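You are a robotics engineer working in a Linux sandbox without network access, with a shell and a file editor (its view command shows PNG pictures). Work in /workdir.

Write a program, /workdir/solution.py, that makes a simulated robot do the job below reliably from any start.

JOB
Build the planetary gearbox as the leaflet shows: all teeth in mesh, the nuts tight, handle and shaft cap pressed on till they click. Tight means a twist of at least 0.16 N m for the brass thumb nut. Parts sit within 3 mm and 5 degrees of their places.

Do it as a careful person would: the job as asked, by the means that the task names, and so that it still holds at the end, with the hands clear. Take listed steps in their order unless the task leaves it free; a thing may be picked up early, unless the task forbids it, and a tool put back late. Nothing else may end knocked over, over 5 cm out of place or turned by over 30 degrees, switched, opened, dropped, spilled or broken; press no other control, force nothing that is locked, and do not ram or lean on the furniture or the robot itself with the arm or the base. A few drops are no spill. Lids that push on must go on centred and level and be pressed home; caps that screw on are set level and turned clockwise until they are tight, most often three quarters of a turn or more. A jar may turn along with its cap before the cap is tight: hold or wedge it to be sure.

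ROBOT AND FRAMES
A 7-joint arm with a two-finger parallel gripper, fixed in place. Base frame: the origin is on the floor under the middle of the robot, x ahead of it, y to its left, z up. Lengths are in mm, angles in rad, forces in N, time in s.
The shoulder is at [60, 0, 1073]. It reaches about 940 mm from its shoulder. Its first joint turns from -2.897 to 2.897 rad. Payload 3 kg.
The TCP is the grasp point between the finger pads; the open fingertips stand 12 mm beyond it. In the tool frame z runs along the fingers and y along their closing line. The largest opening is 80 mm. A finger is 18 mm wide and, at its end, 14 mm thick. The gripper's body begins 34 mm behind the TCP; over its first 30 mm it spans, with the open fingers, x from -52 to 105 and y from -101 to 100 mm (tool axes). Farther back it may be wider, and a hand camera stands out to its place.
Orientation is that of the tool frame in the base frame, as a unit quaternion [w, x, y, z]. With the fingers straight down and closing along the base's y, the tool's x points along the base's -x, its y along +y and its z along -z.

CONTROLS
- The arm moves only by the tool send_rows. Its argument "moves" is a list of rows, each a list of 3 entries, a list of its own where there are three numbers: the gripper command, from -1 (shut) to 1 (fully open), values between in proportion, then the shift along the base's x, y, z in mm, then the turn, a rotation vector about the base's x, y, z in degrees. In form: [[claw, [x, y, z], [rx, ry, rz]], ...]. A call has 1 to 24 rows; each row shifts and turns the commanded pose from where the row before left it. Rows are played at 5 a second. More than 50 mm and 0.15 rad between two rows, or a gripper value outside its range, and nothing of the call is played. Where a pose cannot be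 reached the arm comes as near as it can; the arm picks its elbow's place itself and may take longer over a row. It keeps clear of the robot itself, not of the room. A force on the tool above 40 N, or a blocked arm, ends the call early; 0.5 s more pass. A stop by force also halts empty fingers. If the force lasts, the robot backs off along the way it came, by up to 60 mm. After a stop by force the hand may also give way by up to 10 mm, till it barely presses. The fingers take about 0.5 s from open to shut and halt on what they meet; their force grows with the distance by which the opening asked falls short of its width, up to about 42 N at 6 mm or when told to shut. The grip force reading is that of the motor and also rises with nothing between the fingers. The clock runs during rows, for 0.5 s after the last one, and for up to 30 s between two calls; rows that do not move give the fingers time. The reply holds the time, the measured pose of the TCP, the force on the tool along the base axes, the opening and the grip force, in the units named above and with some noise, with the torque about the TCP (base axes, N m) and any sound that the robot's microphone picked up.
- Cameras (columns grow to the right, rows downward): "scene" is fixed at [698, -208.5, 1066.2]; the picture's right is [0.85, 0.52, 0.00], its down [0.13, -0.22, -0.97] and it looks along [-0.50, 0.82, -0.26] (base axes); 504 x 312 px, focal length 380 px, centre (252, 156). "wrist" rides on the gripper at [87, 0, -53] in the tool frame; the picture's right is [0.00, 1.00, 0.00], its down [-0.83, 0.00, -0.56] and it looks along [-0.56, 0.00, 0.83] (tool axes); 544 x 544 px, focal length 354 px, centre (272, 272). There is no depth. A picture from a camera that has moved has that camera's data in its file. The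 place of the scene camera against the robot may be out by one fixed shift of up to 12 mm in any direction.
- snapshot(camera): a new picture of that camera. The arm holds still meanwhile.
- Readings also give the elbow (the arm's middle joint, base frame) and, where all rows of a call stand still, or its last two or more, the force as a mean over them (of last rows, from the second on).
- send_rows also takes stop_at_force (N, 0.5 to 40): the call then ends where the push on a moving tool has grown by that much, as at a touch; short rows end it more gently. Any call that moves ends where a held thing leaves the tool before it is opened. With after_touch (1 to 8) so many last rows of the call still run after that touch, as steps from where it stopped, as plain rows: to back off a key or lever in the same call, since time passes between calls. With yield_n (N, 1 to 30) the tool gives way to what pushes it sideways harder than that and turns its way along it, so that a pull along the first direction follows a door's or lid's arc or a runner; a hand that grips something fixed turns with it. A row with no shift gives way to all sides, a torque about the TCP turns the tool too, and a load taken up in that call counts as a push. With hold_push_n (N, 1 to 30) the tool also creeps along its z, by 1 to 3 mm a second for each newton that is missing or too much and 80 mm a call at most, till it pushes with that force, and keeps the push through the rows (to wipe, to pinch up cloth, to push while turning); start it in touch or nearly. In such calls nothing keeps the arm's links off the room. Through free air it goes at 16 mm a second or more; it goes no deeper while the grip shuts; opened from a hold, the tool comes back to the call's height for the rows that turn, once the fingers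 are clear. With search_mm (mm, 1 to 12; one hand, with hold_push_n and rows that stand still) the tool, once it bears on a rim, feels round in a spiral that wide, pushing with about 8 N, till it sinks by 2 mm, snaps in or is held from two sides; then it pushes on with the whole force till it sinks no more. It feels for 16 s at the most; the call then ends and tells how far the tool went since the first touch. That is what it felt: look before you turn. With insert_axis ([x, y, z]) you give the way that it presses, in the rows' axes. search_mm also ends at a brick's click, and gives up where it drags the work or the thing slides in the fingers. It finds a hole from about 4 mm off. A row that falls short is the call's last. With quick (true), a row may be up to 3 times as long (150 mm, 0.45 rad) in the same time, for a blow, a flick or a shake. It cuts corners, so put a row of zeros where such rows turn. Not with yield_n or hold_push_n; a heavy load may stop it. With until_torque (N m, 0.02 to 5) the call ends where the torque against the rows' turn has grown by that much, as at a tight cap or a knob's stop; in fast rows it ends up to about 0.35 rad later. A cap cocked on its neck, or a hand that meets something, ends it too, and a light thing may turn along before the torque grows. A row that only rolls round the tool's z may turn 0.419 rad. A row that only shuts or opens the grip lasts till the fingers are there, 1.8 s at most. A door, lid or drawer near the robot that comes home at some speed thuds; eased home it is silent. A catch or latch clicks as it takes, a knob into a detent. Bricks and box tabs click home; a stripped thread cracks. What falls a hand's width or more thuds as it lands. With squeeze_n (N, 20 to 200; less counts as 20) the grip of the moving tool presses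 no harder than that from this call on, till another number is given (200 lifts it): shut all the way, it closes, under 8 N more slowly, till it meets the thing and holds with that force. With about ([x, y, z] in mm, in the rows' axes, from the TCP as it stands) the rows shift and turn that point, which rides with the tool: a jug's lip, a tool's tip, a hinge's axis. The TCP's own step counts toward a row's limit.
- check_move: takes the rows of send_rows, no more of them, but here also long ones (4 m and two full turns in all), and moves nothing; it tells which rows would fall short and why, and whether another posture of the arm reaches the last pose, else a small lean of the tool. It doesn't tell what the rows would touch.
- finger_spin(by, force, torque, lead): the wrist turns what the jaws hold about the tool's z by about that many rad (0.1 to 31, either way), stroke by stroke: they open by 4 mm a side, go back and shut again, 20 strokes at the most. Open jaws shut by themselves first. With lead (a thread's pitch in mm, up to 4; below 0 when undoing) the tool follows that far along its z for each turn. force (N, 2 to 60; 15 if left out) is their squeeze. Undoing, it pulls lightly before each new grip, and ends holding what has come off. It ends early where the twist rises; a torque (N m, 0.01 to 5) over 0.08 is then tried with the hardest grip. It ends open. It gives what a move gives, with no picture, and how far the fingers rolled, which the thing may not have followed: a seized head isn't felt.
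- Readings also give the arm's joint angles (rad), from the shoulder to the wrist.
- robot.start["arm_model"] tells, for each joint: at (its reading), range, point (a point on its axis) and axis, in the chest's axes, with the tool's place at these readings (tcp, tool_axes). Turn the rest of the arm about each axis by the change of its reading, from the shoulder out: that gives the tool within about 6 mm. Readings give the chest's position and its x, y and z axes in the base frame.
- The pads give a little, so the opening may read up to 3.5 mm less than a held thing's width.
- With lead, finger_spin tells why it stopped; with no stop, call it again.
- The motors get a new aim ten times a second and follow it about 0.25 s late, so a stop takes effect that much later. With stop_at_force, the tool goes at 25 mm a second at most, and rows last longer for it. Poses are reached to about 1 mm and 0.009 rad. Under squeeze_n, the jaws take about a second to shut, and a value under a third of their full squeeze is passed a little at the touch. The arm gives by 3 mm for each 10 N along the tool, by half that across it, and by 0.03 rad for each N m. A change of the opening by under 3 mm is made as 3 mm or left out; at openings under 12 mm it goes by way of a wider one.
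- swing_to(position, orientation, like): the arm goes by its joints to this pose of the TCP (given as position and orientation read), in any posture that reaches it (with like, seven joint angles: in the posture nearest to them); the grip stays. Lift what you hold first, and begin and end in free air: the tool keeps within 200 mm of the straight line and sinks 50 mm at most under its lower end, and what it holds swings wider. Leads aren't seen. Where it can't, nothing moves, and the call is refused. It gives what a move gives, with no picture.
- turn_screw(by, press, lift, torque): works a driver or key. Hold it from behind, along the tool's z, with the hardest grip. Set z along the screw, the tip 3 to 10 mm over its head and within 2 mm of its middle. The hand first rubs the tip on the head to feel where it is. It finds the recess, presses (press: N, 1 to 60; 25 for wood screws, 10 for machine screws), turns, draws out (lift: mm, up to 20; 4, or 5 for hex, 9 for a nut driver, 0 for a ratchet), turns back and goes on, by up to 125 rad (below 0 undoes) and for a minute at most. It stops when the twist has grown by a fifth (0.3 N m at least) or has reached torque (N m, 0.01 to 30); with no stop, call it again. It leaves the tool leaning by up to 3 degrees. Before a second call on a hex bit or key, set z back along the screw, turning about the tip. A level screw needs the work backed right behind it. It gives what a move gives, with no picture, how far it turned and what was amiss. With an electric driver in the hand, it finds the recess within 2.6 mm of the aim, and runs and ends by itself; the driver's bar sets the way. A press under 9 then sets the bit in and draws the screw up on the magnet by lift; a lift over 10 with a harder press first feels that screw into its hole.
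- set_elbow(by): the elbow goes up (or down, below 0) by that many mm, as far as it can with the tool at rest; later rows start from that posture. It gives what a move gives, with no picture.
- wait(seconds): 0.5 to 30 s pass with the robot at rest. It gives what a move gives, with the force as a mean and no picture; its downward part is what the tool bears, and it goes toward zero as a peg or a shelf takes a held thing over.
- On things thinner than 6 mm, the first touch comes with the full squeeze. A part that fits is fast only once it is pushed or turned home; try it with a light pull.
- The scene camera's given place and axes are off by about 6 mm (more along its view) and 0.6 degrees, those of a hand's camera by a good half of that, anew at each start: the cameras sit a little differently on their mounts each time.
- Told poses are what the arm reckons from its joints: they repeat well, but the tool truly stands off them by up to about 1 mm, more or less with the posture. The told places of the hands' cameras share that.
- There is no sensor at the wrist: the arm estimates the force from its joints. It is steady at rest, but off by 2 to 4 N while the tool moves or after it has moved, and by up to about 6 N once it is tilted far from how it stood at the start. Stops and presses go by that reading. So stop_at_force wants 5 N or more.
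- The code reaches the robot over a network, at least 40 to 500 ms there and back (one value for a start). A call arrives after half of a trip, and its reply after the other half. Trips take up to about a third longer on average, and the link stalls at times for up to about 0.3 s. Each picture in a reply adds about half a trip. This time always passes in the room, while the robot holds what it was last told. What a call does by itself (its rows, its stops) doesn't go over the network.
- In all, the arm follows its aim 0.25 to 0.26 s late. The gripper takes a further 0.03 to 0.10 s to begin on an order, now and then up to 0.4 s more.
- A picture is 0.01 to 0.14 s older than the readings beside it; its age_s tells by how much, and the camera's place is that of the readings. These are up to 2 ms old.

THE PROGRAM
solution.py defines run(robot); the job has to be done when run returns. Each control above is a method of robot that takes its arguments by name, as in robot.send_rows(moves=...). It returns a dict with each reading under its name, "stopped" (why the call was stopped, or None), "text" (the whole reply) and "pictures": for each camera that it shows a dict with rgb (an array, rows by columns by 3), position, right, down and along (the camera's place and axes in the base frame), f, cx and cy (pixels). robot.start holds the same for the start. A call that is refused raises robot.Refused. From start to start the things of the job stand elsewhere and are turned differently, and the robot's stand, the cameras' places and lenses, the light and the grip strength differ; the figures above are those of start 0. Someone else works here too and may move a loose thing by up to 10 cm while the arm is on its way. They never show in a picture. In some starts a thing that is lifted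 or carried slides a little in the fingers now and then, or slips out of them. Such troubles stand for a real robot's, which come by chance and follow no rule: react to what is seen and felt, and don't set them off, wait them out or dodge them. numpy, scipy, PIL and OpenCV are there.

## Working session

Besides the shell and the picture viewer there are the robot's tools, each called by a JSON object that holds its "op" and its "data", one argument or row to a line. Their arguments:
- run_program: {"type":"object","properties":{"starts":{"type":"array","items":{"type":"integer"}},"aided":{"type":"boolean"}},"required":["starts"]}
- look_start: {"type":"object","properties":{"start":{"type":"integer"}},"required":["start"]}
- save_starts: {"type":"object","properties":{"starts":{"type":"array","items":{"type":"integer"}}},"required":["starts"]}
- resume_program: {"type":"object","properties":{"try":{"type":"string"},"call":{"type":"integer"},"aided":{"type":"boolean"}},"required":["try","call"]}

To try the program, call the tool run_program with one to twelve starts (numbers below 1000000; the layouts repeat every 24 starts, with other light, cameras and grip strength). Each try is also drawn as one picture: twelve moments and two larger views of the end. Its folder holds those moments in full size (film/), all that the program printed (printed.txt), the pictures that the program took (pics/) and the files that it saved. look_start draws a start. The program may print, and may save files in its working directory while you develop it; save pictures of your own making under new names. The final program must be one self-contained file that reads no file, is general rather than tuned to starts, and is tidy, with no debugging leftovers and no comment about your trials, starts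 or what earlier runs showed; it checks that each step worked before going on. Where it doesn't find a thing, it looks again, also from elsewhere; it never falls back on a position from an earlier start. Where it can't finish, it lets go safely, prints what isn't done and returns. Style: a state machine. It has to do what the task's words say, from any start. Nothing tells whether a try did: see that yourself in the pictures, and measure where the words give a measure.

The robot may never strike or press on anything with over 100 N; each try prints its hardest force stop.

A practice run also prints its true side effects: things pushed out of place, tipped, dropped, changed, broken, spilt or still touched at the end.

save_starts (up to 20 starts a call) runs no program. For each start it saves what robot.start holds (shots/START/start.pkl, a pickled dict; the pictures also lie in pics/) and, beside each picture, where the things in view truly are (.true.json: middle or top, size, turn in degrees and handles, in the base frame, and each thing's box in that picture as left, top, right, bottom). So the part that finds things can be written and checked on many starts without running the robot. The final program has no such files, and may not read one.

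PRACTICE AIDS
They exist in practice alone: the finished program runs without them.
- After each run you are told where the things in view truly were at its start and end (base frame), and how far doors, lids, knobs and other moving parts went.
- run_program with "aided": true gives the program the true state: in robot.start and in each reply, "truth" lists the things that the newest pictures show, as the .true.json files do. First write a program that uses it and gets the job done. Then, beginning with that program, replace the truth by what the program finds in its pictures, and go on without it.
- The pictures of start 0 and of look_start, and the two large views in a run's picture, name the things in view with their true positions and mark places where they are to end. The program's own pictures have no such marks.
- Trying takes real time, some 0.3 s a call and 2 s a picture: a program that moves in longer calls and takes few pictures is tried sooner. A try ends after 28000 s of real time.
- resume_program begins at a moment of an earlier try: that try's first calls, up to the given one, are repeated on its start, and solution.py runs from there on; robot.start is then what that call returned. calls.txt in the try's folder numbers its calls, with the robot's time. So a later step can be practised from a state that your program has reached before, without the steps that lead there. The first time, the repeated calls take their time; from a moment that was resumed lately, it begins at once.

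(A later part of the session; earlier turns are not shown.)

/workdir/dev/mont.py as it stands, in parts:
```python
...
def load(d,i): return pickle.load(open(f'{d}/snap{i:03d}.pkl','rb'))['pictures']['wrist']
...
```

View /workdir/pics/a.png

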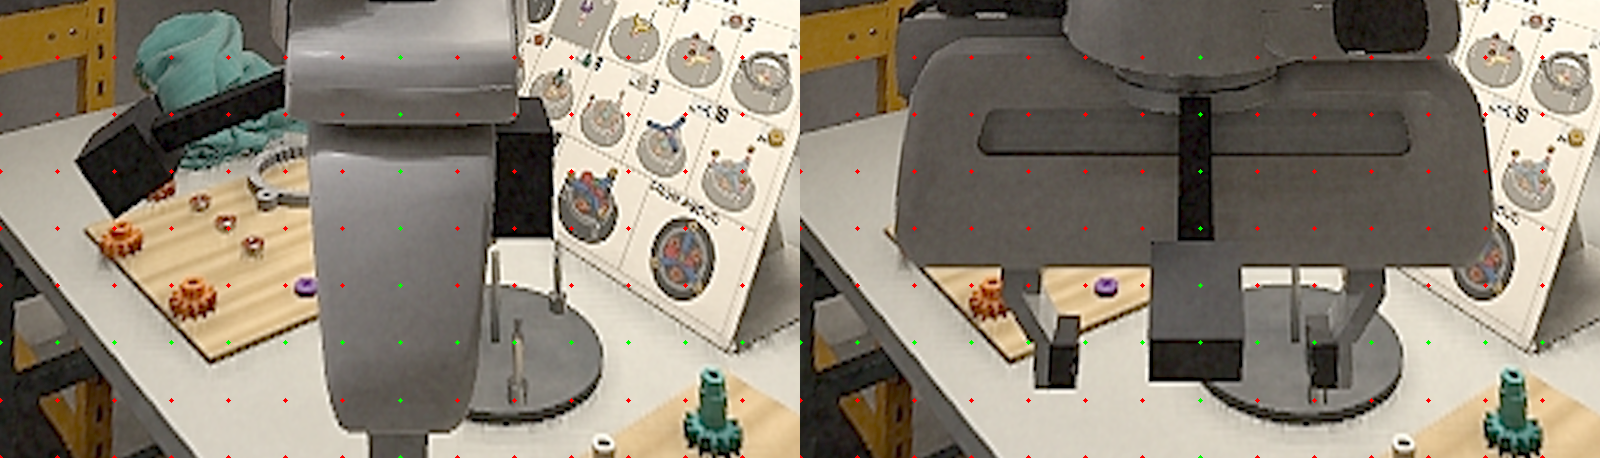

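View /workdir/pics/b.png

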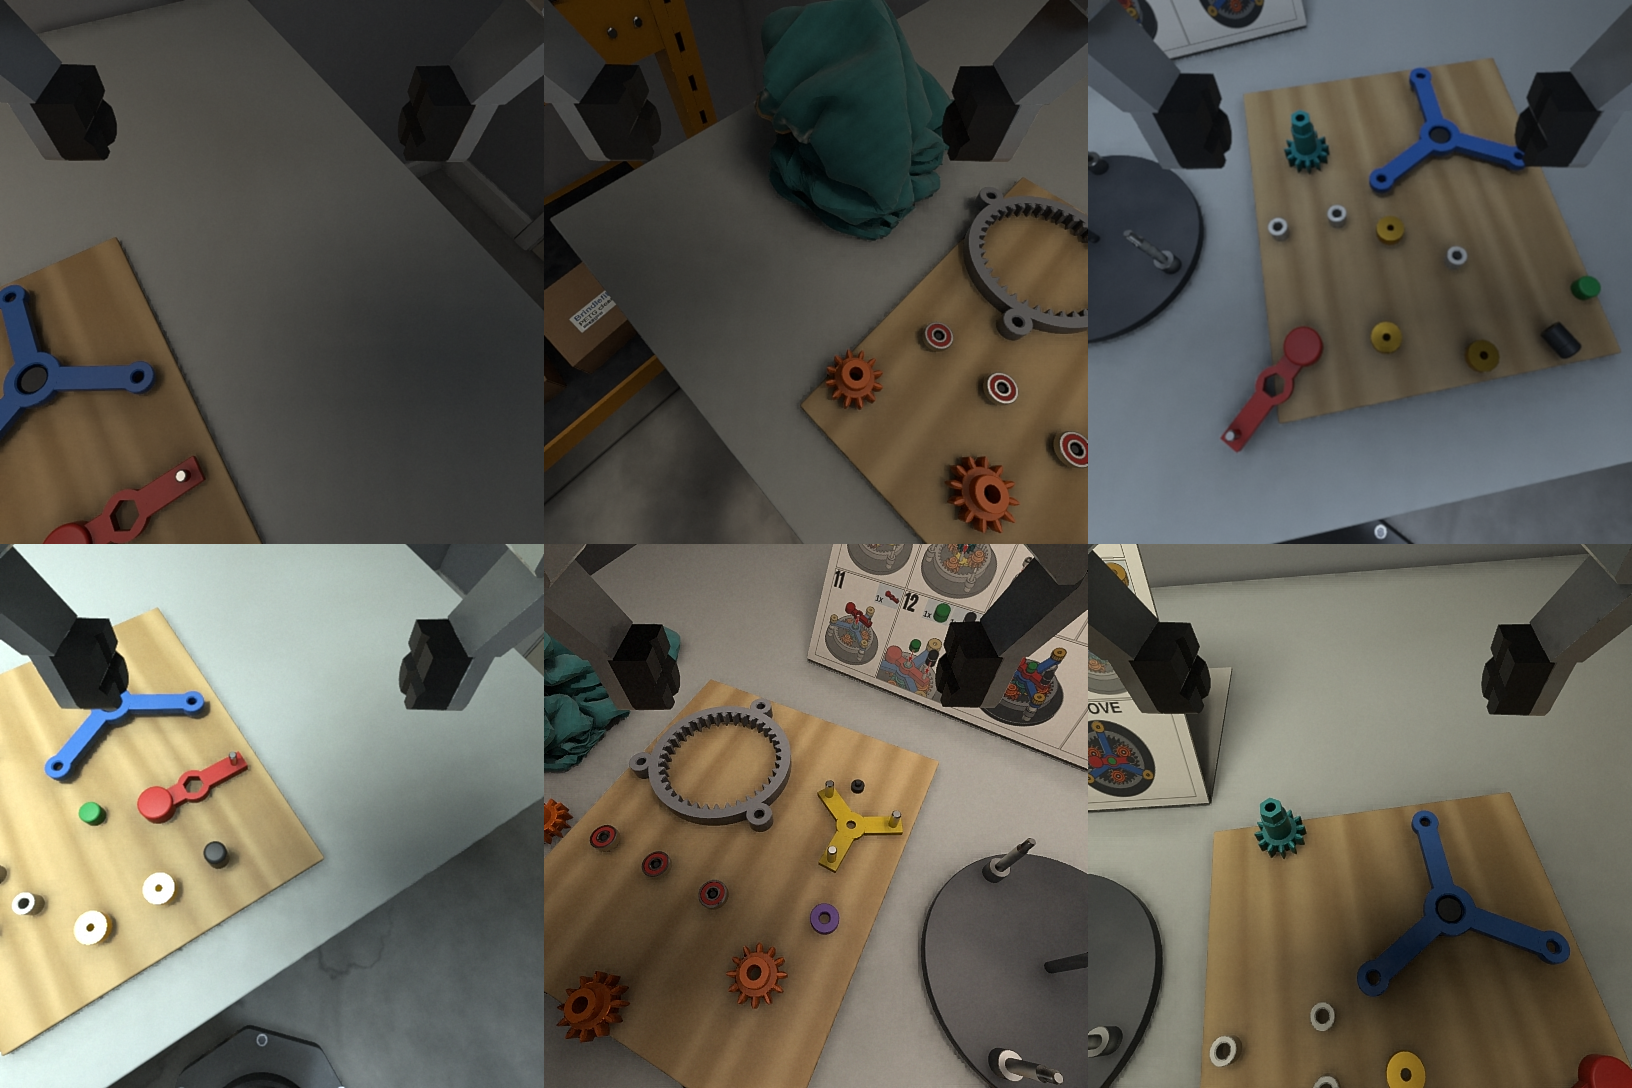

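```bash
cd /workdir; ls; ls dev; wc -l dev/*.py; cat dev/m1_geometry.py dev/m2_shape.py
```

```text
dev
pics
runs
shots
solution.py
start0
cal0.pkl
core.py
fit0.pkl
lib0.py
m1_geometry.py
m2_shape.py
m3_parts.py
m4_vision.py
mont.py
shapefit.py
t1.py
t2.py
t3.py
t4.py
t5.py
t6.py
   18 dev/core.py
   31 dev/lib0.py
   98 dev/m1_geometry.py
  124 dev/m2_shape.py
    3 dev/m3_parts.py
  140 dev/m4_vision.py
    6 dev/mont.py
   47 dev/shapefit.py
   12 dev/t1.py
   26 dev/t2.py
   15 dev/t3.py
   40 dev/t4.py
   35 dev/t5.py
   15 dev/t6.py
  610 total
import itertools

import cv2
import numpy as np
from scipy import ndimage
from scipy.spatial.transform import Rotation

# ----------------------------------------------------------------------------------------------
# Geometry. Poses are 4 x 4 matrices, lengths are in mm and angles in degrees.
# ----------------------------------------------------------------------------------------------

UP = np.array([0.0, 0.0, 1.0])


def unit(v):
    v = np.asarray(v, float)
    return v / np.maximum(np.linalg.norm(v, axis=-1, keepdims=True), 1e-12)


def shift(*xyz):
    pose = np.eye(4)
    pose[:3, 3] = xyz[0] if len(xyz) == 1 else xyz
    return pose


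def turn(axis, angle):
    pose = np.eye(4)
    axis = np.eye(3)["xyz".index(axis)] if isinstance(axis, str) else unit(axis)
    pose[:3, :3] = Rotation.from_rotvec(axis * angle, degrees=True).as_matrix()
    return pose


def nudge(step):
    """The pose that a shift and a rotation vector (six numbers) make."""
    pose = shift(step[:3])
    pose[:3, :3] = Rotation.from_rotvec(step[3:6], degrees=True).as_matrix()
    return pose


def difference(pose, start):
    """The shift and the rotation vector, in the outer frame, that lead from start to pose."""
    rotation = Rotation.from_matrix(pose[:3, :3] @ start[:3, :3].T).as_rotvec(degrees=True)
    return np.r_[pose[:3, 3] - start[:3, 3], rotation]


def moved(pose, step):
    """The inverse of difference: the pose after a shift and a turn about its own origin."""
    result = nudge(np.r_[0, 0, 0, step[3:6]]) @ pose
    result[:3, 3] = pose[:3, 3] + step[:3]
    return result


def inverse(pose):
    result = np.eye(4)
    result[:3, :3] = pose[:3, :3].T
    result[:3, 3] = -pose[:3, :3].T @ pose[:3, 3]
    return result


def apply(pose, points):
    return np.asarray(points, float) @ pose[:3, :3].T + pose[:3, 3]


def polar(radius, angle, z=0.0):
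    return np.array([radius * np.cos(np.radians(angle)), radius * np.sin(np.radians(angle)), z])


def bearing_of(vector):
    return float(np.degrees(np.arctan2(vector[1], vector[0])))


def yaw_of(pose):
    return bearing_of(pose[:3, 0])


def tilt_of(pose):
    return float(np.degrees(np.arccos(np.clip(pose[2, 2], -1, 1))))


def wrap(angle, period=360.0):
    return (angle + period / 2) % period - period / 2


def apart(a, b):
    """The level distance between two poses or points."""
    a, b = (np.asarray(v)[:2, 3] if np.ndim(v) == 2 else np.asarray(v)[:2] for v in (a, b))
    return float(np.linalg.norm(a - b))


def level(pose):
    """The same pose with its z axis set upright."""
    return moved(pose, np.r_[0, 0, 0, swing(pose[:3, 2], UP)])


def swing(a, b):
    """The shortest rotation vector that takes direction a to direction b."""
    normal = np.cross(a, b)
    return unit(normal) * np.degrees(np.arctan2(np.linalg.norm(normal), np.dot(a, b)))


# ----------------------------------------------------------------------------------------------
# Shapes. Every part is a stack of upright prisms, some of them holes.
# ----------------------------------------------------------------------------------------------

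def circle(diameter, centre=(0, 0), corners=None):
    corners = corners or int(np.clip(diameter * 3, 48, 240))
    angles = np.arange(corners) * 2 * np.pi / corners
    return np.c_[np.cos(angles), np.sin(angles)] * diameter / 2 + np.asarray(centre)[:2]


def rotated(outline, angle):
    return np.asarray(outline, float) @ turn("z", angle)[:2, :2].T


def box(x0, x1, y0, y1):
    return np.array([[x0, y0], [x1, y0], [x1, y1], [x0, y1]], float)


def toothed(count, flank, phase=0.0):
    """A gear's outline from one flank of a tooth, given as rising (radius, half width) pairs."""
    tooth = [(r, -w) for r, w in flank] + [(r, w) for r, w in flank[::-1]]
    return np.vstack([rotated(tooth, phase + 360.0 * k / count) for k in range(count)])


class Shape:
    """A rigid body: a map of its columns for solid tests and samples of its edges and faces."""

    CELL = 0.2

    def __init__(self, solids, holes=(), marks=(), spacing=1.0):
        self.prisms = [(o, z0, z1, 1) for o, z0, z1 in solids] + [(o, z0, z1, -1) for o, z0, z1 in holes]
        corners = np.vstack([prism[0] for prism in self.prisms])
        self.origin = corners.min(0) - 1
        self._map_columns(np.ceil((corners.max(0) + 1 - self.origin) / self.CELL).astype(int))
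        self.bottom, self.top = min(s[1] for s in solids), max(s[2] for s in solids)
        self.radius = float(np.linalg.norm(corners, axis=1).max())
        self.middle = np.array([0, 0, (self.bottom + self.top) / 2])
        self.reach = float(np.hypot(self.radius, (self.top - self.bottom) / 2))
        self._sample(spacing)
        for outline, z, facing in marks:
            self._paint(np.c_[outline, np.full(len(outline), z)], facing)

    def _map_columns(self, size):
        self.low = np.full(size[::-1], np.inf, np.float32)
        self.high = -self.low
        for outline, z0, z1, sign in self.prisms:
            mask = np.zeros(self.low.shape, np.uint8)
            cv2.fillPoly(mask, [np.round((outline - self.origin) / self.CELL * 16).astype(np.int32)], 1, shift=4)
            mask = mask > 0
            if sign > 0:
                self.low[mask] = np.minimum(self.low[mask], z0)
                self.high[mask] = np.maximum(self.high[mask], z1)
            else:
                from_below, from_above = mask & (self.low > z0 - 0.01), mask & (self.high < z1 + 0.01)
                self.low[from_below] = z1
                self.high[from_above] = z0

    def contains(self, points):
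        cell = np.round((points[..., :2] - self.origin) / self.CELL).astype(int)
        column = np.clip(cell[..., 0], 0, self.low.shape[1] - 1)
        row = np.clip(cell[..., 1], 0, self.low.shape[0] - 1)
        return (points[..., 2] > self.low[row, column]) & (points[..., 2] < self.high[row, column])

    def _sample(self, spacing):
        edges, faces = [], []
        for index, (outline, z0, z1, sign) in enumerate(self.prisms):
            start = np.c_[outline, np.zeros(len(outline))]
            side = np.roll(start, -1, 0) - start
            length = np.linalg.norm(side, axis=1)
            normal = sign * np.cross(unit(side), UP)
            ends = np.cumsum(length)
            along = (np.arange(int(ends[-1] / spacing)) + 0.5) * ends[-1] / int(ends[-1] / spacing)
            k = np.searchsorted(ends, along)
            rim = start[k] + unit(side)[k] * (along - ends[k] + length[k])[:, None]
            for z, facing in ((z0, -sign), (z1, sign)) if sign > 0 else ((z0, -1), (z1, 1)):
                edges.append((rim + z * UP, unit(side)[k], normal[k], np.tile(facing * UP, (len(k), 1)), index))
            before = np.roll(normal, 1, 0)
            convex = sign * np.cross(before, normal)[:, 2] > -0.1
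            for z in np.arange(z0 + spacing / 2, z1, spacing):
                edges.append((start[convex] + z * UP, np.tile(UP, (convex.sum(), 1)), before[convex], normal[convex], index))
            for z in np.arange(z0 + spacing, z1 - spacing / 2, 2 * spacing):
                faces.append((rim[::2] + z * UP, normal[k][::2]))
        point, tangent, first, second = (np.vstack([e[i] for e in edges]) for i in range(4))
        prism = np.concatenate([np.full(len(e[0]), e[4]) for e in edges])
        sharp = np.sum(first * second, 1) < 0.8
        real = self.contains(point - 0.35 * (first + second)) & ~self.contains(point + 0.35 * (first + second))
        for a, b in ((first, second), (second, first)):
            real &= ~(sharp & self.contains(point + 0.45 * a - 0.35 * b))
        self.point, self.tangent, self.first, self.second, self.sharp, self.prism = (
            values[real] for values in (point, tangent, first, second, sharp, prism))
        stride = int(1.5 * spacing / self.CELL)
        rows, columns = np.nonzero((self.high > self.low)[::stride, ::stride])
        xy = np.c_[columns, rows] * stride * self.CELL + self.origin
        for heights, facing in ((self.high, UP), (self.low, -UP)):
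            faces.append((np.c_[xy, heights[rows * stride, columns * stride]], np.tile(facing, (len(xy), 1))))
        skin, outward = (np.vstack([f[i] for f in faces]) for i in range(2))
        bare = self.contains(skin - 0.35 * outward) & ~self.contains(skin + 0.35 * outward)
        self.skin, self.outward = skin[bare], outward[bare]

    def _paint(self, line, facing):
        """Adds a line where the colour changes on a level face."""
        normal = np.tile(facing * UP, (len(line), 1))
        self.point = np.vstack([self.point, line])
        self.tangent = np.vstack([self.tangent, unit(np.roll(line, -1, 0) - np.roll(line, 1, 0))])
        self.first, self.second = np.vstack([self.first, normal]), np.vstack([self.second, normal])
        self.sharp = np.r_[self.sharp, np.ones(len(line), bool)]
        self.prism = np.r_[self.prism, np.full(len(line), -1)]

    def hides(self, points, eye):
        """Tells for each point whether the body stands between it and the eye (all in its frame)."""
        ray = unit(eye - points)
        nearest = np.sum((self.middle - points) * ray, 1)
        half = self.reach ** 2 - np.sum((self.middle - points) ** 2, 1) + nearest ** 2
        near = np.nonzero((half > 0) & (nearest + np.sqrt(np.abs(half)) > 0))[0]
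        hidden = np.zeros(len(points), bool)
        if len(near):
            enter = np.maximum(nearest[near] - np.sqrt(half[near]), 0)
            leave = nearest[near] + np.sqrt(half[near])
            steps = np.linspace(0, 1, int(np.clip(2 * self.reach, 40, 110))) ** 1.5
            depth = enter[:, None] + (leave - enter)[:, None] * steps
            hidden[near] = self.contains(points[near, None] + ray[near, None] * depth[..., None]).any(1)
        return hidden
```

```bash
cd /workdir; cat dev/m3_parts.py dev/m4_vision.py dev/core.py dev/shapefit.py dev/lib0.py
```

```text
FINGER = Shape([(box(-9.3, 9.3, -0.3, 14), -6.5, 12.3)] + [(box(-10.5,10.5,7.5+k*2.2,16+k*2.0),-6.5-3*(k+1),-6.5-3*k) for k in range(9)], spacing=2)
def finger_places(gap):
    return [turn("z", side) @ shift(0, gap / 2, 0) for side in (0, 180)]


# ----------------------------------------------------------------------------------------------
# Vision: pictures of the hand camera, and poses fitted to the edges in them.
# ----------------------------------------------------------------------------------------------

GAMMA = 2.2
NOMINAL_MOUNT = shift(86.7, 0, -53.4) @ turn("y", -34.2) @ turn("z", 90)


class Camera:
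    """Where the hand camera truly sits on the tool."""

    def __init__(self):
        self.mount = NOMINAL_MOUNT.copy()


class View:
    """One picture of the hand camera, with the tool's pose and opening at that time."""

    def __init__(self, picture, camera, gap):
        self.rgb = np.asarray(picture["rgb"], np.float32)
        self.light = 255 * (self.rgb / 255) ** GAMMA
        self.camera, self.gap = camera, gap
        self.focal = picture["f"]
        self.centre = np.array([picture["cx"], picture["cy"]]) - 0.5
        told = shift(picture["position"])
        told[:3, :3] = Rotation.from_matrix(np.c_[picture["right"], picture["down"], picture["along"]]).as_matrix()
        self.tool = told @ inverse(NOMINAL_MOUNT)

    @property
    def eye(self):
        return self.tool @ self.camera.mount

    def pixels(self, local):
        """Projects points that are given in the camera's frame."""
        return self.centre + self.focal * local[..., :2] / np.maximum(local[..., 2:], 1.0)

    def project(self, points):
        return self.pixels(apply(inverse(self.eye), points))

    def on_plane(self, pixels, height):
        """Where the rays through the pixels meet a level plane."""
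        flat = (np.asarray(pixels, float) - self.centre) / self.focal
        ray = np.concatenate([flat, np.ones(flat.shape[:-1] + (1,))], -1) @ self.eye[:3, :3].T
        return self.eye[:3, 3] + ray * ((height - self.eye[2, 3]) / np.minimum(ray[..., 2:], -1e-3))

    def inside(self, pixels, margin=3):
        return np.all((pixels > margin) & (pixels < np.array(self.rgb.shape[1::-1]) - 1 - margin), -1)

    def read(self, pixels, image=None):
        """Interpolates the picture, or an image of the same size, at any array of pixels."""
        image = self.rgb if image is None else image
        flat = np.asarray(pixels, np.float32).reshape(-1, 2)
        count = len(flat)
        flat = np.vstack([flat, np.zeros((1024 - count % 1024, 2), np.float32)]).reshape(-1, 1024, 2)
        values = cv2.remap(image, flat, None, cv2.INTER_LINEAR, borderMode=cv2.BORDER_REPLICATE)
        return values.reshape((-1,) + image.shape[2:])[:count].reshape(np.shape(pixels)[:-1] + image.shape[2:])

    def fingers(self):
        return [(FINGER, self.tool @ place) for place in finger_places(self.gap)]

    def sees(self, points, bodies):
        """Tells which points (base frame) are in the picture and not hidden by any of the bodies."""
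        local = apply(inverse(self.eye), points)
        seen = self.inside(self.pixels(local)) & (local[:, 2] > 20)
        for shape, pose in bodies:
            back = inverse(pose)
            seen[seen] = ~shape.hides(apply(back, points[seen]), apply(back, self.eye[:3, 3]))
        return seen


class Outline:
    """Samples of a body's edges in one view, and the steps in the picture that lie near them."""

    STEP = 0.5

    def __init__(self, view, pose, point, tangent, reach):
        self.view, self.point, self.reach = view, point, reach
        self.start = view.project(apply(pose, point))
        along = unit(view.project(apply(pose, point + 0.1 * tangent)) - self.start)
        self.normal = along[:, ::-1] * [1, -1]
        self._find_steps(along)

    @classmethod
    def of(cls, view, shape, pose, others=(), reach=5.0, most=500):
        """The outline made of those edges of a shape that the view shows."""
        sight = unit(apply(inverse(pose), view.eye[:3, 3]) - shape.point)
        first, second = np.sum(shape.first * sight, 1), np.sum(shape.second * sight, 1)
        contour = first * second <= 0
        index = np.nonzero(contour | (shape.sharp & (first > 0.15) & (second > 0.15)))[0]
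        index = index[view.inside(view.project(apply(pose, shape.point[index])))]
        index = index[::1 + len(index) // (3 * most)]
        outside = shape.point[index] + 0.45 * unit(shape.first[index] + shape.second[index])
        index = index[view.sees(apply(pose, outside), [(shape, pose), *others, *view.fingers()])]
        index = index[::1 + len(index) // most]
        outline = cls(view, pose, shape.point[index], shape.tangent[index], reach)
        outline.index, outline.contour = index, contour[index]
        return outline

    def _find_steps(self, along):
        offsets = np.arange(-self.reach - 3, self.reach + 3.01, self.STEP)
        line = self.start[:, None] + self.normal[:, None] * offsets[:, None]
        profile = sum(self.view.read(line + along[:, None] * side, self.view.light) for side in (-1.2, 0, 1.2)) / 3
        slope = ndimage.gaussian_filter1d(profile, 0.8 / self.STEP, axis=1, order=1, mode="nearest") / self.STEP
        middle = np.abs(offsets) < 3.1
        scale = 0.5 * (profile[:, middle].mean(1) + profile[:, middle].mean((1, 2))[:, None]) + 255*(25/255)**GAMMA*GAMMA
        strength = np.linalg.norm(slope / scale[:, None], axis=2)/GAMMA
        left, here, right = strength[:, :-2], strength[:, 1:-1], strength[:, 2:]
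        peak = (here > left) & (here >= right) & (np.abs(offsets[1:-1]) <= self.reach)
        exact = offsets[1:-1] + self.STEP * 0.5 * (left - right) / np.minimum(left - 2 * here + right, -1e-9)
        best = np.argsort(-here * peak, 1)[:, :5]
        self.offset = np.take_along_axis(exact * peak, best, 1)
        self.strength = np.take_along_axis(here * peak, best, 1)

    def travel(self, pose, eye=None):
        """How far each edge sample has moved along its normal at another pose."""
        eye = self.view.eye if eye is None else eye
        return np.sum((self.view.pixels(apply(inverse(eye) @ pose, self.point)) - self.start) * self.normal, 1)

    def match(self, travel, spread):
        """Picks a step for each sample. Gives the distances to them and how far each is trusted."""
        miss = self.offset - travel[:, None]
        merit = self.strength ** 2 / (self.strength ** 2 + 0.07 ** 2) * np.exp(-0.5 * (miss / spread) ** 2)
        pick = np.argmax(merit * self.strength ** 0.5, 1)[:, None]
        return np.take_along_axis(miss, pick, 1)[:, 0], np.take_along_axis(merit, pick, 1)[:, 0]


def adjust(outlines, travels, sigma, spreads, value=None):
    """Robust least squares over a vector whose prior is zero; travels(value) moves the outlines."""
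    sigma = np.asarray(sigma, float)
    value = np.zeros(len(sigma)) if value is None else value.copy()
    now = np.concatenate(travels(value))
    slopes = np.array([(np.concatenate(travels(value + 0.01 * e)) - now) / 0.01 for e in np.eye(len(sigma))]).T
    for spread in spreads:
        matches = [outline.match(travel, spread) for outline, travel in zip(outlines, travels(value))]
        miss, trust = (np.concatenate([m[i] for m in matches]) for i in range(2))
        normal = (slopes.T * trust) @ slopes + np.diag(sigma ** -2.0)
        value += np.linalg.solve(normal, slopes.T @ (trust * miss) - value / sigma ** 2)
    return value, np.linalg.inv(normal)
import glob,os
for _f in sorted(glob.glob('/workdir/dev/m[0-9]*_*.py')):
    exec(compile(open(_f).read(),_f,'exec'))
import pickle,sys
np.set_printoptions(precision=3,suppress=True,linewidth=170)
def mont(ims,n,name='/workdir/pics/a.png'):
    ims=list(ims)
    while len(ims)%n: ims.append(np.zeros_like(ims[0]))
    cv2.imwrite(name,np.vstack([np.hstack(ims[i:i+n]) for i in range(0,len(ims),n)])[:,:,::-1])
def draw(view,pts,size=500,half=None,centre=None,gamma=0.7,cols=None,flip=True):
    pts=np.asarray(pts)
    if centre is None: centre=(pts.min(0)+pts.max(0))/2
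    if half is None: half=(pts.max(0)-pts.min(0)).max()/2+10
    s=size/(2*half); M=np.array([[s,0,size/2-s*centre[0]],[0,s,size/2-s*centre[1]]])
    im=cv2.warpAffine((255*(view.rgb/255)**gamma).astype(np.uint8),M,(size,size),flags=cv2.INTER_CUBIC)
    for i,p in enumerate(pts):
        q=M@[p[0],p[1],1]; cv2.circle(im,(int(q[0]*16),int(q[1]*16)),14,(0,255,0) if cols is None else cols[i],-1,cv2.LINE_AA,4)
    return im[::-1,::-1].copy() if flip else im
exec(open('/workdir/dev/core.py').read())
def snapview(d,i,cam,gap=80): return View(pickle.load(open(f'/workdir/runs/{d}/snap{i:03d}.pkl','rb'))['pictures']['wrist'],cam,gap)
def closest(poly,pts):
    a=poly; b=np.roll(poly,-1,0); ab=b-a
    t=np.clip(((pts[:,None]-a)*ab).sum(2)/np.maximum((ab*ab).sum(1),1e-12),0,1)
    q=a+t[...,None]*ab; k=np.argmin(((q-pts[:,None])**2).sum(2),1)
    return k,t[np.arange(len(pts)),k]
def shapefit(fn,p0,sp,views,T,sT,smount=None,spacing=1.0,sched=((8,4),(5,2),(3,1),(2.5,.7),(2.5,.7)),sview=None,lens=False,others=()):
    p=np.array(p0,float); n=len(p); cam=views[0].camera; k1=0
    for reach,spread in sched:
        so,ho=fn(p); S=Shape(so,ho,spacing=spacing); pr=list(so)+list(ho)
        outs=[Outline.of(v,S,T,others,reach=reach,most=1200) for v in views]
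        # derivative of the sample points by the shape's numbers
        D=np.zeros((n,)+S.point.shape); 
        KT={i:closest(pr[i][0],S.point[S.prism==i,:2]) for i in range(len(pr))}
        for j in range(n):
            q=p.copy(); q[j]+=1e-4; s2,h2=fn(q); pr2=list(s2)+list(h2)
            for i,(a,b) in enumerate(zip(pr,pr2)):
                m=S.prism==i; k,t=KT[i]
                if len(a[0])!=len(b[0]): raise Exception('corner count')
                dv=(b[0]-a[0])/1e-4
                D[j][m,:2]=dv[k]*(1-t[:,None])+np.roll(dv,-1,0)[k]*t[:,None]
                w=(S.point[m,2]-a[1])/(a[2]-a[1]); D[j][m,2]=((b[1]-a[1])*(1-w)+(b[2]-a[2])*w)/1e-4
        base=[o.point.copy() for o in outs]; f0=views[0].focal
        nv=len(views)
        def travels(x):
            Tn=moved(T,x[n:n+6]); M=cam.mount@nudge(x[n+6:n+12]); r=[]
            for iv,(o,b) in enumerate(zip(outs,base)):
                o.point=b+np.tensordot(x[:n],D[:,o.index],1)
                o.view.focal=f0+x[n+12]
                tool=o.view.tool if sview is None else moved(o.view.tool,np.r_[x[n+14+3*iv:n+17+3*iv],0,0,0])
                t=o.travel(Tn,tool@M)
                rr=(o.start-o.view.centre); t=t+np.sum(rr*o.normal,1)*(rr**2).sum(1)/f0**2*0.01*(x[n+13]+k1)
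                r.append(t)
            return r
        sig=np.r_[sp,sT,smount if smount is not None else [1e-4]*6,[3,3] if lens else [1e-4,1e-4],[] if sview is None else [sview]*(3*nv)]
        x,C=adjust(outs,travels,sig,[spread*1.5,spread*1.2,spread,spread,spread])
        tr=travels(x); ms=[o.match(t,spread) for o,t in zip(outs,tr)]
        p=p+x[:n]; T=moved(T,x[n:n+6]); cam.mount=cam.mount@nudge(x[n+6:n+12]); k1+=x[n+13]
    miss=np.concatenate([m[0] for m in ms]); tr=np.concatenate([m[1] for m in ms])
    print('p',p.round(2)); print('sd',np.sqrt(np.diag(C))[:n].round(2)); print('T',T[:3,3],yaw_of(T),tilt_of(T),'mount',difference(cam.mount,NOMINAL_MOUNT),'f',views[0].focal,'k1',k1,'rms',np.sqrt((miss**2*tr).sum()/tr.sum()),'trust',tr.mean())
    if sview is not None: print(x[n+14:].reshape(-1,3).round(2).T)
    so,ho=fn(p); S=Shape(so,ho,spacing=spacing)
    return p,T,S
def show(v,S,T,size=500,**k):
    o=Outline.of(v,S,T,most=1000,reach=3); m,t=o.match(0*o.start[:,0],0.8)
    return draw(v,o.start,size=size,cols=[(0,255,0) if a>0.25 else (255,0,255) for a in t],**k)
import numpy as np, pickle, json
from scipy.spatial.transform import Rotation as Rot
def q2R(q): return Rot.from_quat([q[1],q[2],q[3],q[0]]).as_matrix()
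def R2q(R):
    q=Rot.from_matrix(R).as_quat(); return [float(q[3]),float(q[0]),float(q[1]),float(q[2])]
def Rz(a): return Rot.from_euler('z',a,degrees=True).as_matrix()
def Ry(a): return Rot.from_euler('y',a,degrees=True).as_matrix()
R0=np.diag([-1.,1,-1])
def down(yaw,pitch=0): return Rz(yaw)@Ry(-pitch)@R0
CAM=np.array([87,0,-53.]); ALONG=np.array([-.56,0,.83]); ALONG/=np.linalg.norm(ALONG)
class Arm:
    def __init__(s,robot):
        s.r=robot; s.last=robot.start; s.p=np.array(robot.start['position'],float); s.R=q2R(robot.start['orientation']); s.g=1.; s.n=0
    def rows(s,p,R,step=45,ang=8):
        d=np.array(p,float)-s.p; rv=Rot.from_matrix(R@s.R.T).as_rotvec(degrees=True)
        n=max(1,int(np.ceil(max(np.linalg.norm(d)/step,np.linalg.norm(rv)/ang))))
        return [[s.g,(d/n).tolist(),(rv/n).tolist()]]*n
    def go(s,p,R=None,step=45,**k):
        R=s.R if R is None else R
        rows=s.rows(p,R,step)
        for i in range(0,len(rows),24):
            s.last=s.r.send_rows(moves=rows[i:i+24],**k)
        s.p=np.array(p,float); s.R=R
        print('go',np.round(p,1),'err',np.round(np.array(s.last['position'])-p,2),'rot',np.round(Rot.from_matrix(q2R(s.last['orientation'])@R.T).as_rotvec(degrees=True),2),s.last['stopped'],s.last['clock'],s.last['force'],list(s.last.get('pictures',{})))
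        return s.last
    def look(s,t,dist,yaw,pitch):
        R=down(yaw,pitch); p=np.array(t,float)-R@(CAM+dist*ALONG)
        s.go(p,R); return s.snap()
    def snap(s,cam='wrist'):
        r=s.r.snapshot(camera=cam); s.n+=1
        pickle.dump(r,open(f'snap{s.n:03d}.pkl','wb')); return r
```

```bash
cd /workdir; ls pics start0/pics shots/0 shots/0/pics runs; cat solution.py | tail -40
```

```text
pics:
a.png
b.png
scenes.png
wrists.png

runs:
002_start0
003_start0
004_start0
004_start1
004_start10
004_start11
004_start2
004_start3
004_start4
004_start5
004_start6
004_start7
004_start8
004_start9

shots/0:
pics
start.pkl

shots/0/pics:
000_scene.json
000_scene.png
000_scene.true.json
000_wrist.json
000_wrist.png
000_wrist.true.json

start0/pics:
000_scene.json
000_scene.png
000_wrist.json
000_wrist.png
    def go(s,p,R=None,step=45,**k):
        R=s.R if R is None else R
        rows=s.rows(p,R,step)
        for i in range(0,len(rows),24):
            s.last=s.r.send_rows(moves=rows[i:i+24],**k)
        s.p=np.array(p,float); s.R=R
        print('go',np.round(p,1),'err',np.round(np.array(s.last['position'])-p,2),'rot',np.round(Rot.from_matrix(q2R(s.last['orientation'])@R.T).as_rotvec(degrees=True),2),s.last['stopped'],s.last['clock'],s.last['force'],list(s.last.get('pictures',{})))
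        return s.last
    def look(s,t,dist,yaw,pitch):
        R=down(yaw,pitch); p=np.array(t,float)-R@(CAM+dist*ALONG)
        s.go(p,R); return s.snap()
    def snap(s,cam='wrist'):
        r=s.r.snapshot(camera=cam); s.n+=1
        pickle.dump(r,open(f'snap{s.n:03d}.pkl','wb')); return r
def run(robot):
    a=Arm(robot)
    F=[t for t in robot.start['truth'] if t['name']=='gearbox foot'][0]['centre']
    az=np.degrees(np.arctan2(F[1],F[0]-60)); r=np.hypot(F[0]-60,F[1])
    def at(rad,da,z): return [60+rad*np.cos(np.radians(az+da)),rad*np.sin(np.radians(az+da)),z]
    def go(p,R):
        a.p=np.array(a.last['position']); a.R=q2R(a.last['orientation']); a.go(p,R)
    for y in (0,-90,90,180):
        go(at(r-30,0,915),down(az+y)); a.snap()
    go(at(r-110,0,960),down(az,-15))
    for da in (0,-22,-44):
        go(at(r-110,da,960),down(az+da,-15)); a.snap()
    for da in (-36,-18,0,18,36):
        go(at(r+30,da,960),down(az+da,-5)); a.snap()
    for da in (44,22):
        go(at(r-110,da,960),down(az+da,-15)); a.snap()
    if abs(F[0]-366)<2:
        go(at(600,0,900),down(az))
        for z in (760,820,900):
            for rad in (770,780,790,795,800,805,810):
                print(z,rad,robot.check_move(moves=[[1,(np.array(at(rad,0,z))-a.p).tolist(),[0,0,0]]])['text'])
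        s=robot.start['pictures']['scene']; c=s['position']+s['along']*420
        go([c[0],c[1],1080],down(az-40))
        h=np.degrees(np.arctan2(s['along'][1],s['along'][0]))
        for y in (-90,-180+0):
            go([c[0],c[1],c[2]-30],down(h+y+(90 if y==-180 else 0)*2)); a.snap('scene')
```

View /workdir/start0/pics/000_scene.png

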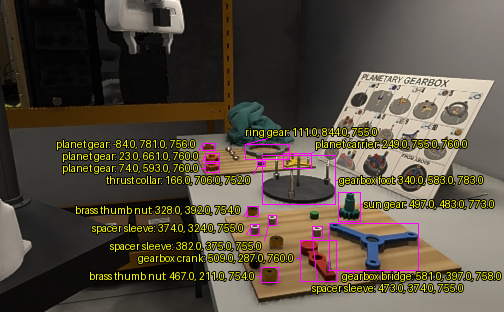

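View /workdir/start0/pics/000_wrist.png

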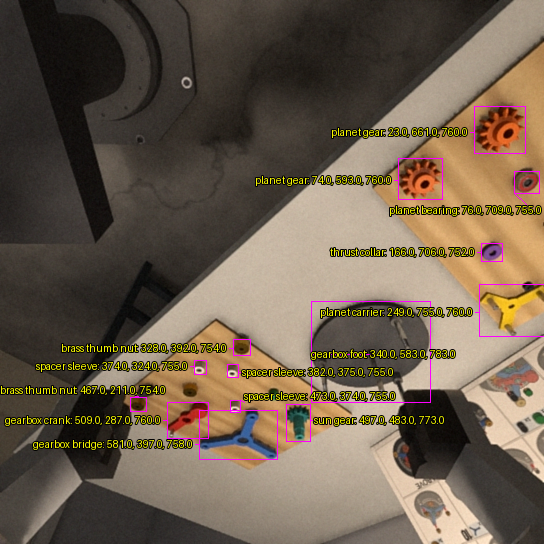

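```bash
cd /workdir; cat dev/t2.py; cat shots/0/pics/000_scene.true.json | head -c 1500; echo; tail -5 runs/003_start0/calls.txt; ls runs/003_start0/pics | head; python -c "
import pickle
s=pickle.load(open('shots/0/start.pkl','rb'))
print({k:(v if k not in('pictures',) else 0) for k,v in s.items()})"
```

```text
exec(open('/workdir/dev/shapefit.py').read())
cam=Camera(); cam.mount=moved(NOMINAL_MOUNT,np.array([ 3.662,1.567,1.356,-0.1,-0.234,-0.338]))
views=[snapview('003_start0',i,cam,g) for i,g in ((59,80),(46,80),(45,80),(61,60),(62,40),(63,20),(64,0),(1,80),(7,80),(8,80))]
def lines(p):
    w,zt,zb,y1,y1b,y2,y2b,ws,y3=p
    L=[((w,1.5,zt),(w,11.5,zt)),((-w,1.5,zb),(-w,6.5,zb)),((w,y1,zt-1.5),(w,y1b,zb+1.5)),((w,y2,zt-1.5),(w,y2b,zb+1.5))]
    P=[];Tn=[]
    for a,b in L:
        a,b=np.array(a,float),np.array(b,float); t=np.linspace(0,1,16)[:,None]; P.append(a+(b-a)*t); Tn.append(np.tile(unit(b-a),(16,1)))
    return np.vstack(P),np.vstack(Tn)
def both(p,gap):
    P,Tn=lines(p); P=P+[0,gap/2,0]
    return np.vstack([P,P*[1,-1,1]]),np.vstack([Tn,Tn*[1,-1,1]])
p=np.array([8.75,11,-7.5,8.6,8.6,13.5,14,10,30.])
for reach,spread in ((10,5),(6,3),(3,1),(3,.7),(3,.7)):
    outs=[Outline(v,v.tool,*both(p,v.gap),reach) for v in views]
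    def travels(x):
        r=[]
        for o in outs:
            o.point=both(p+x[:9],o.view.gap)[0]; r.append(o.travel(o.view.tool,o.view.tool@moved(cam.mount,x[9:])))
        return r
    x,C=adjust(outs,travels,[1]*9+[.3,.3,1e-3,.05,1e-3,.05],[spread]*5); p=p+x[:9]; cam.mount=moved(cam.mount,x[9:])
    print(p,difference(cam.mount,NOMINAL_MOUNT))
for o,t in zip(outs,travels(0*x)):
    m,tr=o.match(t,.7); print(o.view.gap,((m*tr).reshape(8,16).sum(1)/(tr.reshape(8,16).sum(1)+.01)).round(2),tr.reshape(8,16).mean(1).round(1))
mont([draw(o.view,o.start[:64],400,gamma=.5,flip=False) for o in outs[:4]],4)
{"time_s": 0.0, "things": [{"name": "gearbox foot", "centre": [340.0, 583.0, 783.0], "size": [176.0, 176.0, 86.0], "yaw": -47.0, "tilt": 0, "foot_top_z": [740.0, 826.0], "box": [262, 155, 335, 204]}, {"name": "thrust collar", "centre": [166.0, 706.0, 752.0], "size": [22.0, 21.0, 8.0], "yaw": 135.0, "tilt": 0, "foot_top_z": [748.0, 756.0], "box": [257, 161, 265, 166]}, {"name": "planet carrier", "centre": [249.0, 755.0, 760.0], "size": [84.0, 73.0, 24.0], "yaw": -18.0, "tilt": 0, "foot_top_z": [748.0, 772.0], "box": [283, 153, 311, 168]}, {"name": "ring gear", "centre": [111.0, 844.0, 755.0], "size": [150.0, 151.0, 14.0], "yaw": -43.0, "tilt": 0, "foot_top_z": [748.0, 762.0], "box": [245, 144, 289, 159]}, {"name": "planet gear", "centre": [-84.0, 781.0, 756.0], "size": [41.0, 41.0, 24.0], "yaw": -99.0, "tilt": 14, "foot_top_z": [738.0, 775.0], "box": [202, 143, 215, 150]}, {"name": "planet gear", "centre": [23.0, 661.0, 760.0], "size": [41.0, 41.0, 24.0], "yaw": 8.0, "tilt": 0, "foot_top_z": [748.0, 771.0], "box": [205, 153, 219, 163]}, {"name": "planet bearing", "centre": [76.0, 709.0, 755.0], "size": [22.0, 22.0, 7.0], "yaw": -43.0, "tilt": 0, "foot_top_z": [752.0, 759.0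]}, {"name": "planet gear", "centre": [74.0, 593.0, 760.0], "size": [41.0, 41.0, 24.0], "yaw": 55.0, "tilt": 0, "foot_top_z": [748.0, 771.0], "box": [205, 161, 219, 172]}, {"name": "sun gear", "centre": [497.0, 483.0, 773.0], "size": [41.0, 41.0, 50.0], "yaw": -101.0, "tilt": 0, "foot_top_z": [748.0, 797.0], 
230 300.8 s send_rows
231 300.9 s snapshot
232 302.2 s send_rows
233 303.1 s send_rows
234 303.3 s snapshot
000_scene.json
000_scene.png
000_wrist.json
000_wrist.png
004_wrist.json
004_wrist.png
006_wrist.json
006_wrist.png
008_wrist.json
008_wrist.png
{'stopped': None, 'text': 'clock: 0.0\nposition: [32.5, 432.1, 1073.2]\norientation: [0.0, 0.0, 1.0, 0.0]\nforce: [0.0, 0.0, 0.0]\nft_torque: [0.0, 0.0, 0.0]\nfinger_gap: 80.1\ngripper_force: 0.1\njoint angles: [1.063, -0.405, 0.534, 2.429, 0.229, 1.077, 1.45]\nelbow: [-4.9, -31.0, 1391.1]\nchest position: [-0.0, -0.0, 1072.8]\nchest axes: [[1.0, -0.0002, 0.0], [0.0002, 1.0, 0.0], [0.0, 0.0, 1.0]]', 'clock': 0.0, 'position': [32.5, 432.1, 1073.2], 'orientation': [0.0, 0.0, 1.0, 0.0], 'force': [0.0, 0.0, 0.0], 'ft_torque': [0.0, 0.0, 0.0], 'finger_gap': 80.1, 'gripper_force': 0.1, 'joint angles': [1.063, -0.405, 0.534, 2.429, 0.229, 1.077, 1.45], 'elbow': [-4.9, -31.0, 1391.1], 'chest position': [-0.0, -0.0, 1072.8], 'chest axes': [[1.0, -0.0002, 0.0], [0.0002, 1.0, 0.0], [0.0, 0.0, 1.0]], 'pictures': 0, 'arm_model': {'at': [1.06203, -0.40404, 0.53355, 2.42897, 0.22829, 1.07634, 1.44985], 'range': [[-2.86234, 2.86234], [-1.72788, 1.72788], [-2.86234, 2.86234], [0.10472, 3.03687], [-2.86234, 2.86234], [-0.57596, 3.12414], [-3.64774, 2.07694]], 'point': [[60.0, 0.0, 0.0], [60.0, 0.0, 0.0], [-0.5, -108.5, 290.6], [-5.3, -31.0, 318.5], [21.6, 344.6, 207.1], [21.6, 344.6, 207.1], [32.3, 432.0, 100.1]], 'axis': [[0.0, 0.0, 1.0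], [-0.8734, 0.4871, 0.0], [-0.1915, -0.3434, 0.9195], [-0.9797, 0.0109, -0.2], [0.1066, 0.8739, -0.4744], [-0.9927, 0.1206, -0.0008], [0.0008, 0.0001, -1.0]], 'slides': [False, False, False, False, False, False, False], 'tcp': [32.4, 432.0, 0.1], 'tool_axes': [[-1.0, 0.0, -0.0008], [0.0, 1.0, 0.0001], [0.0008, 0.0001, -1.0]]}}
```

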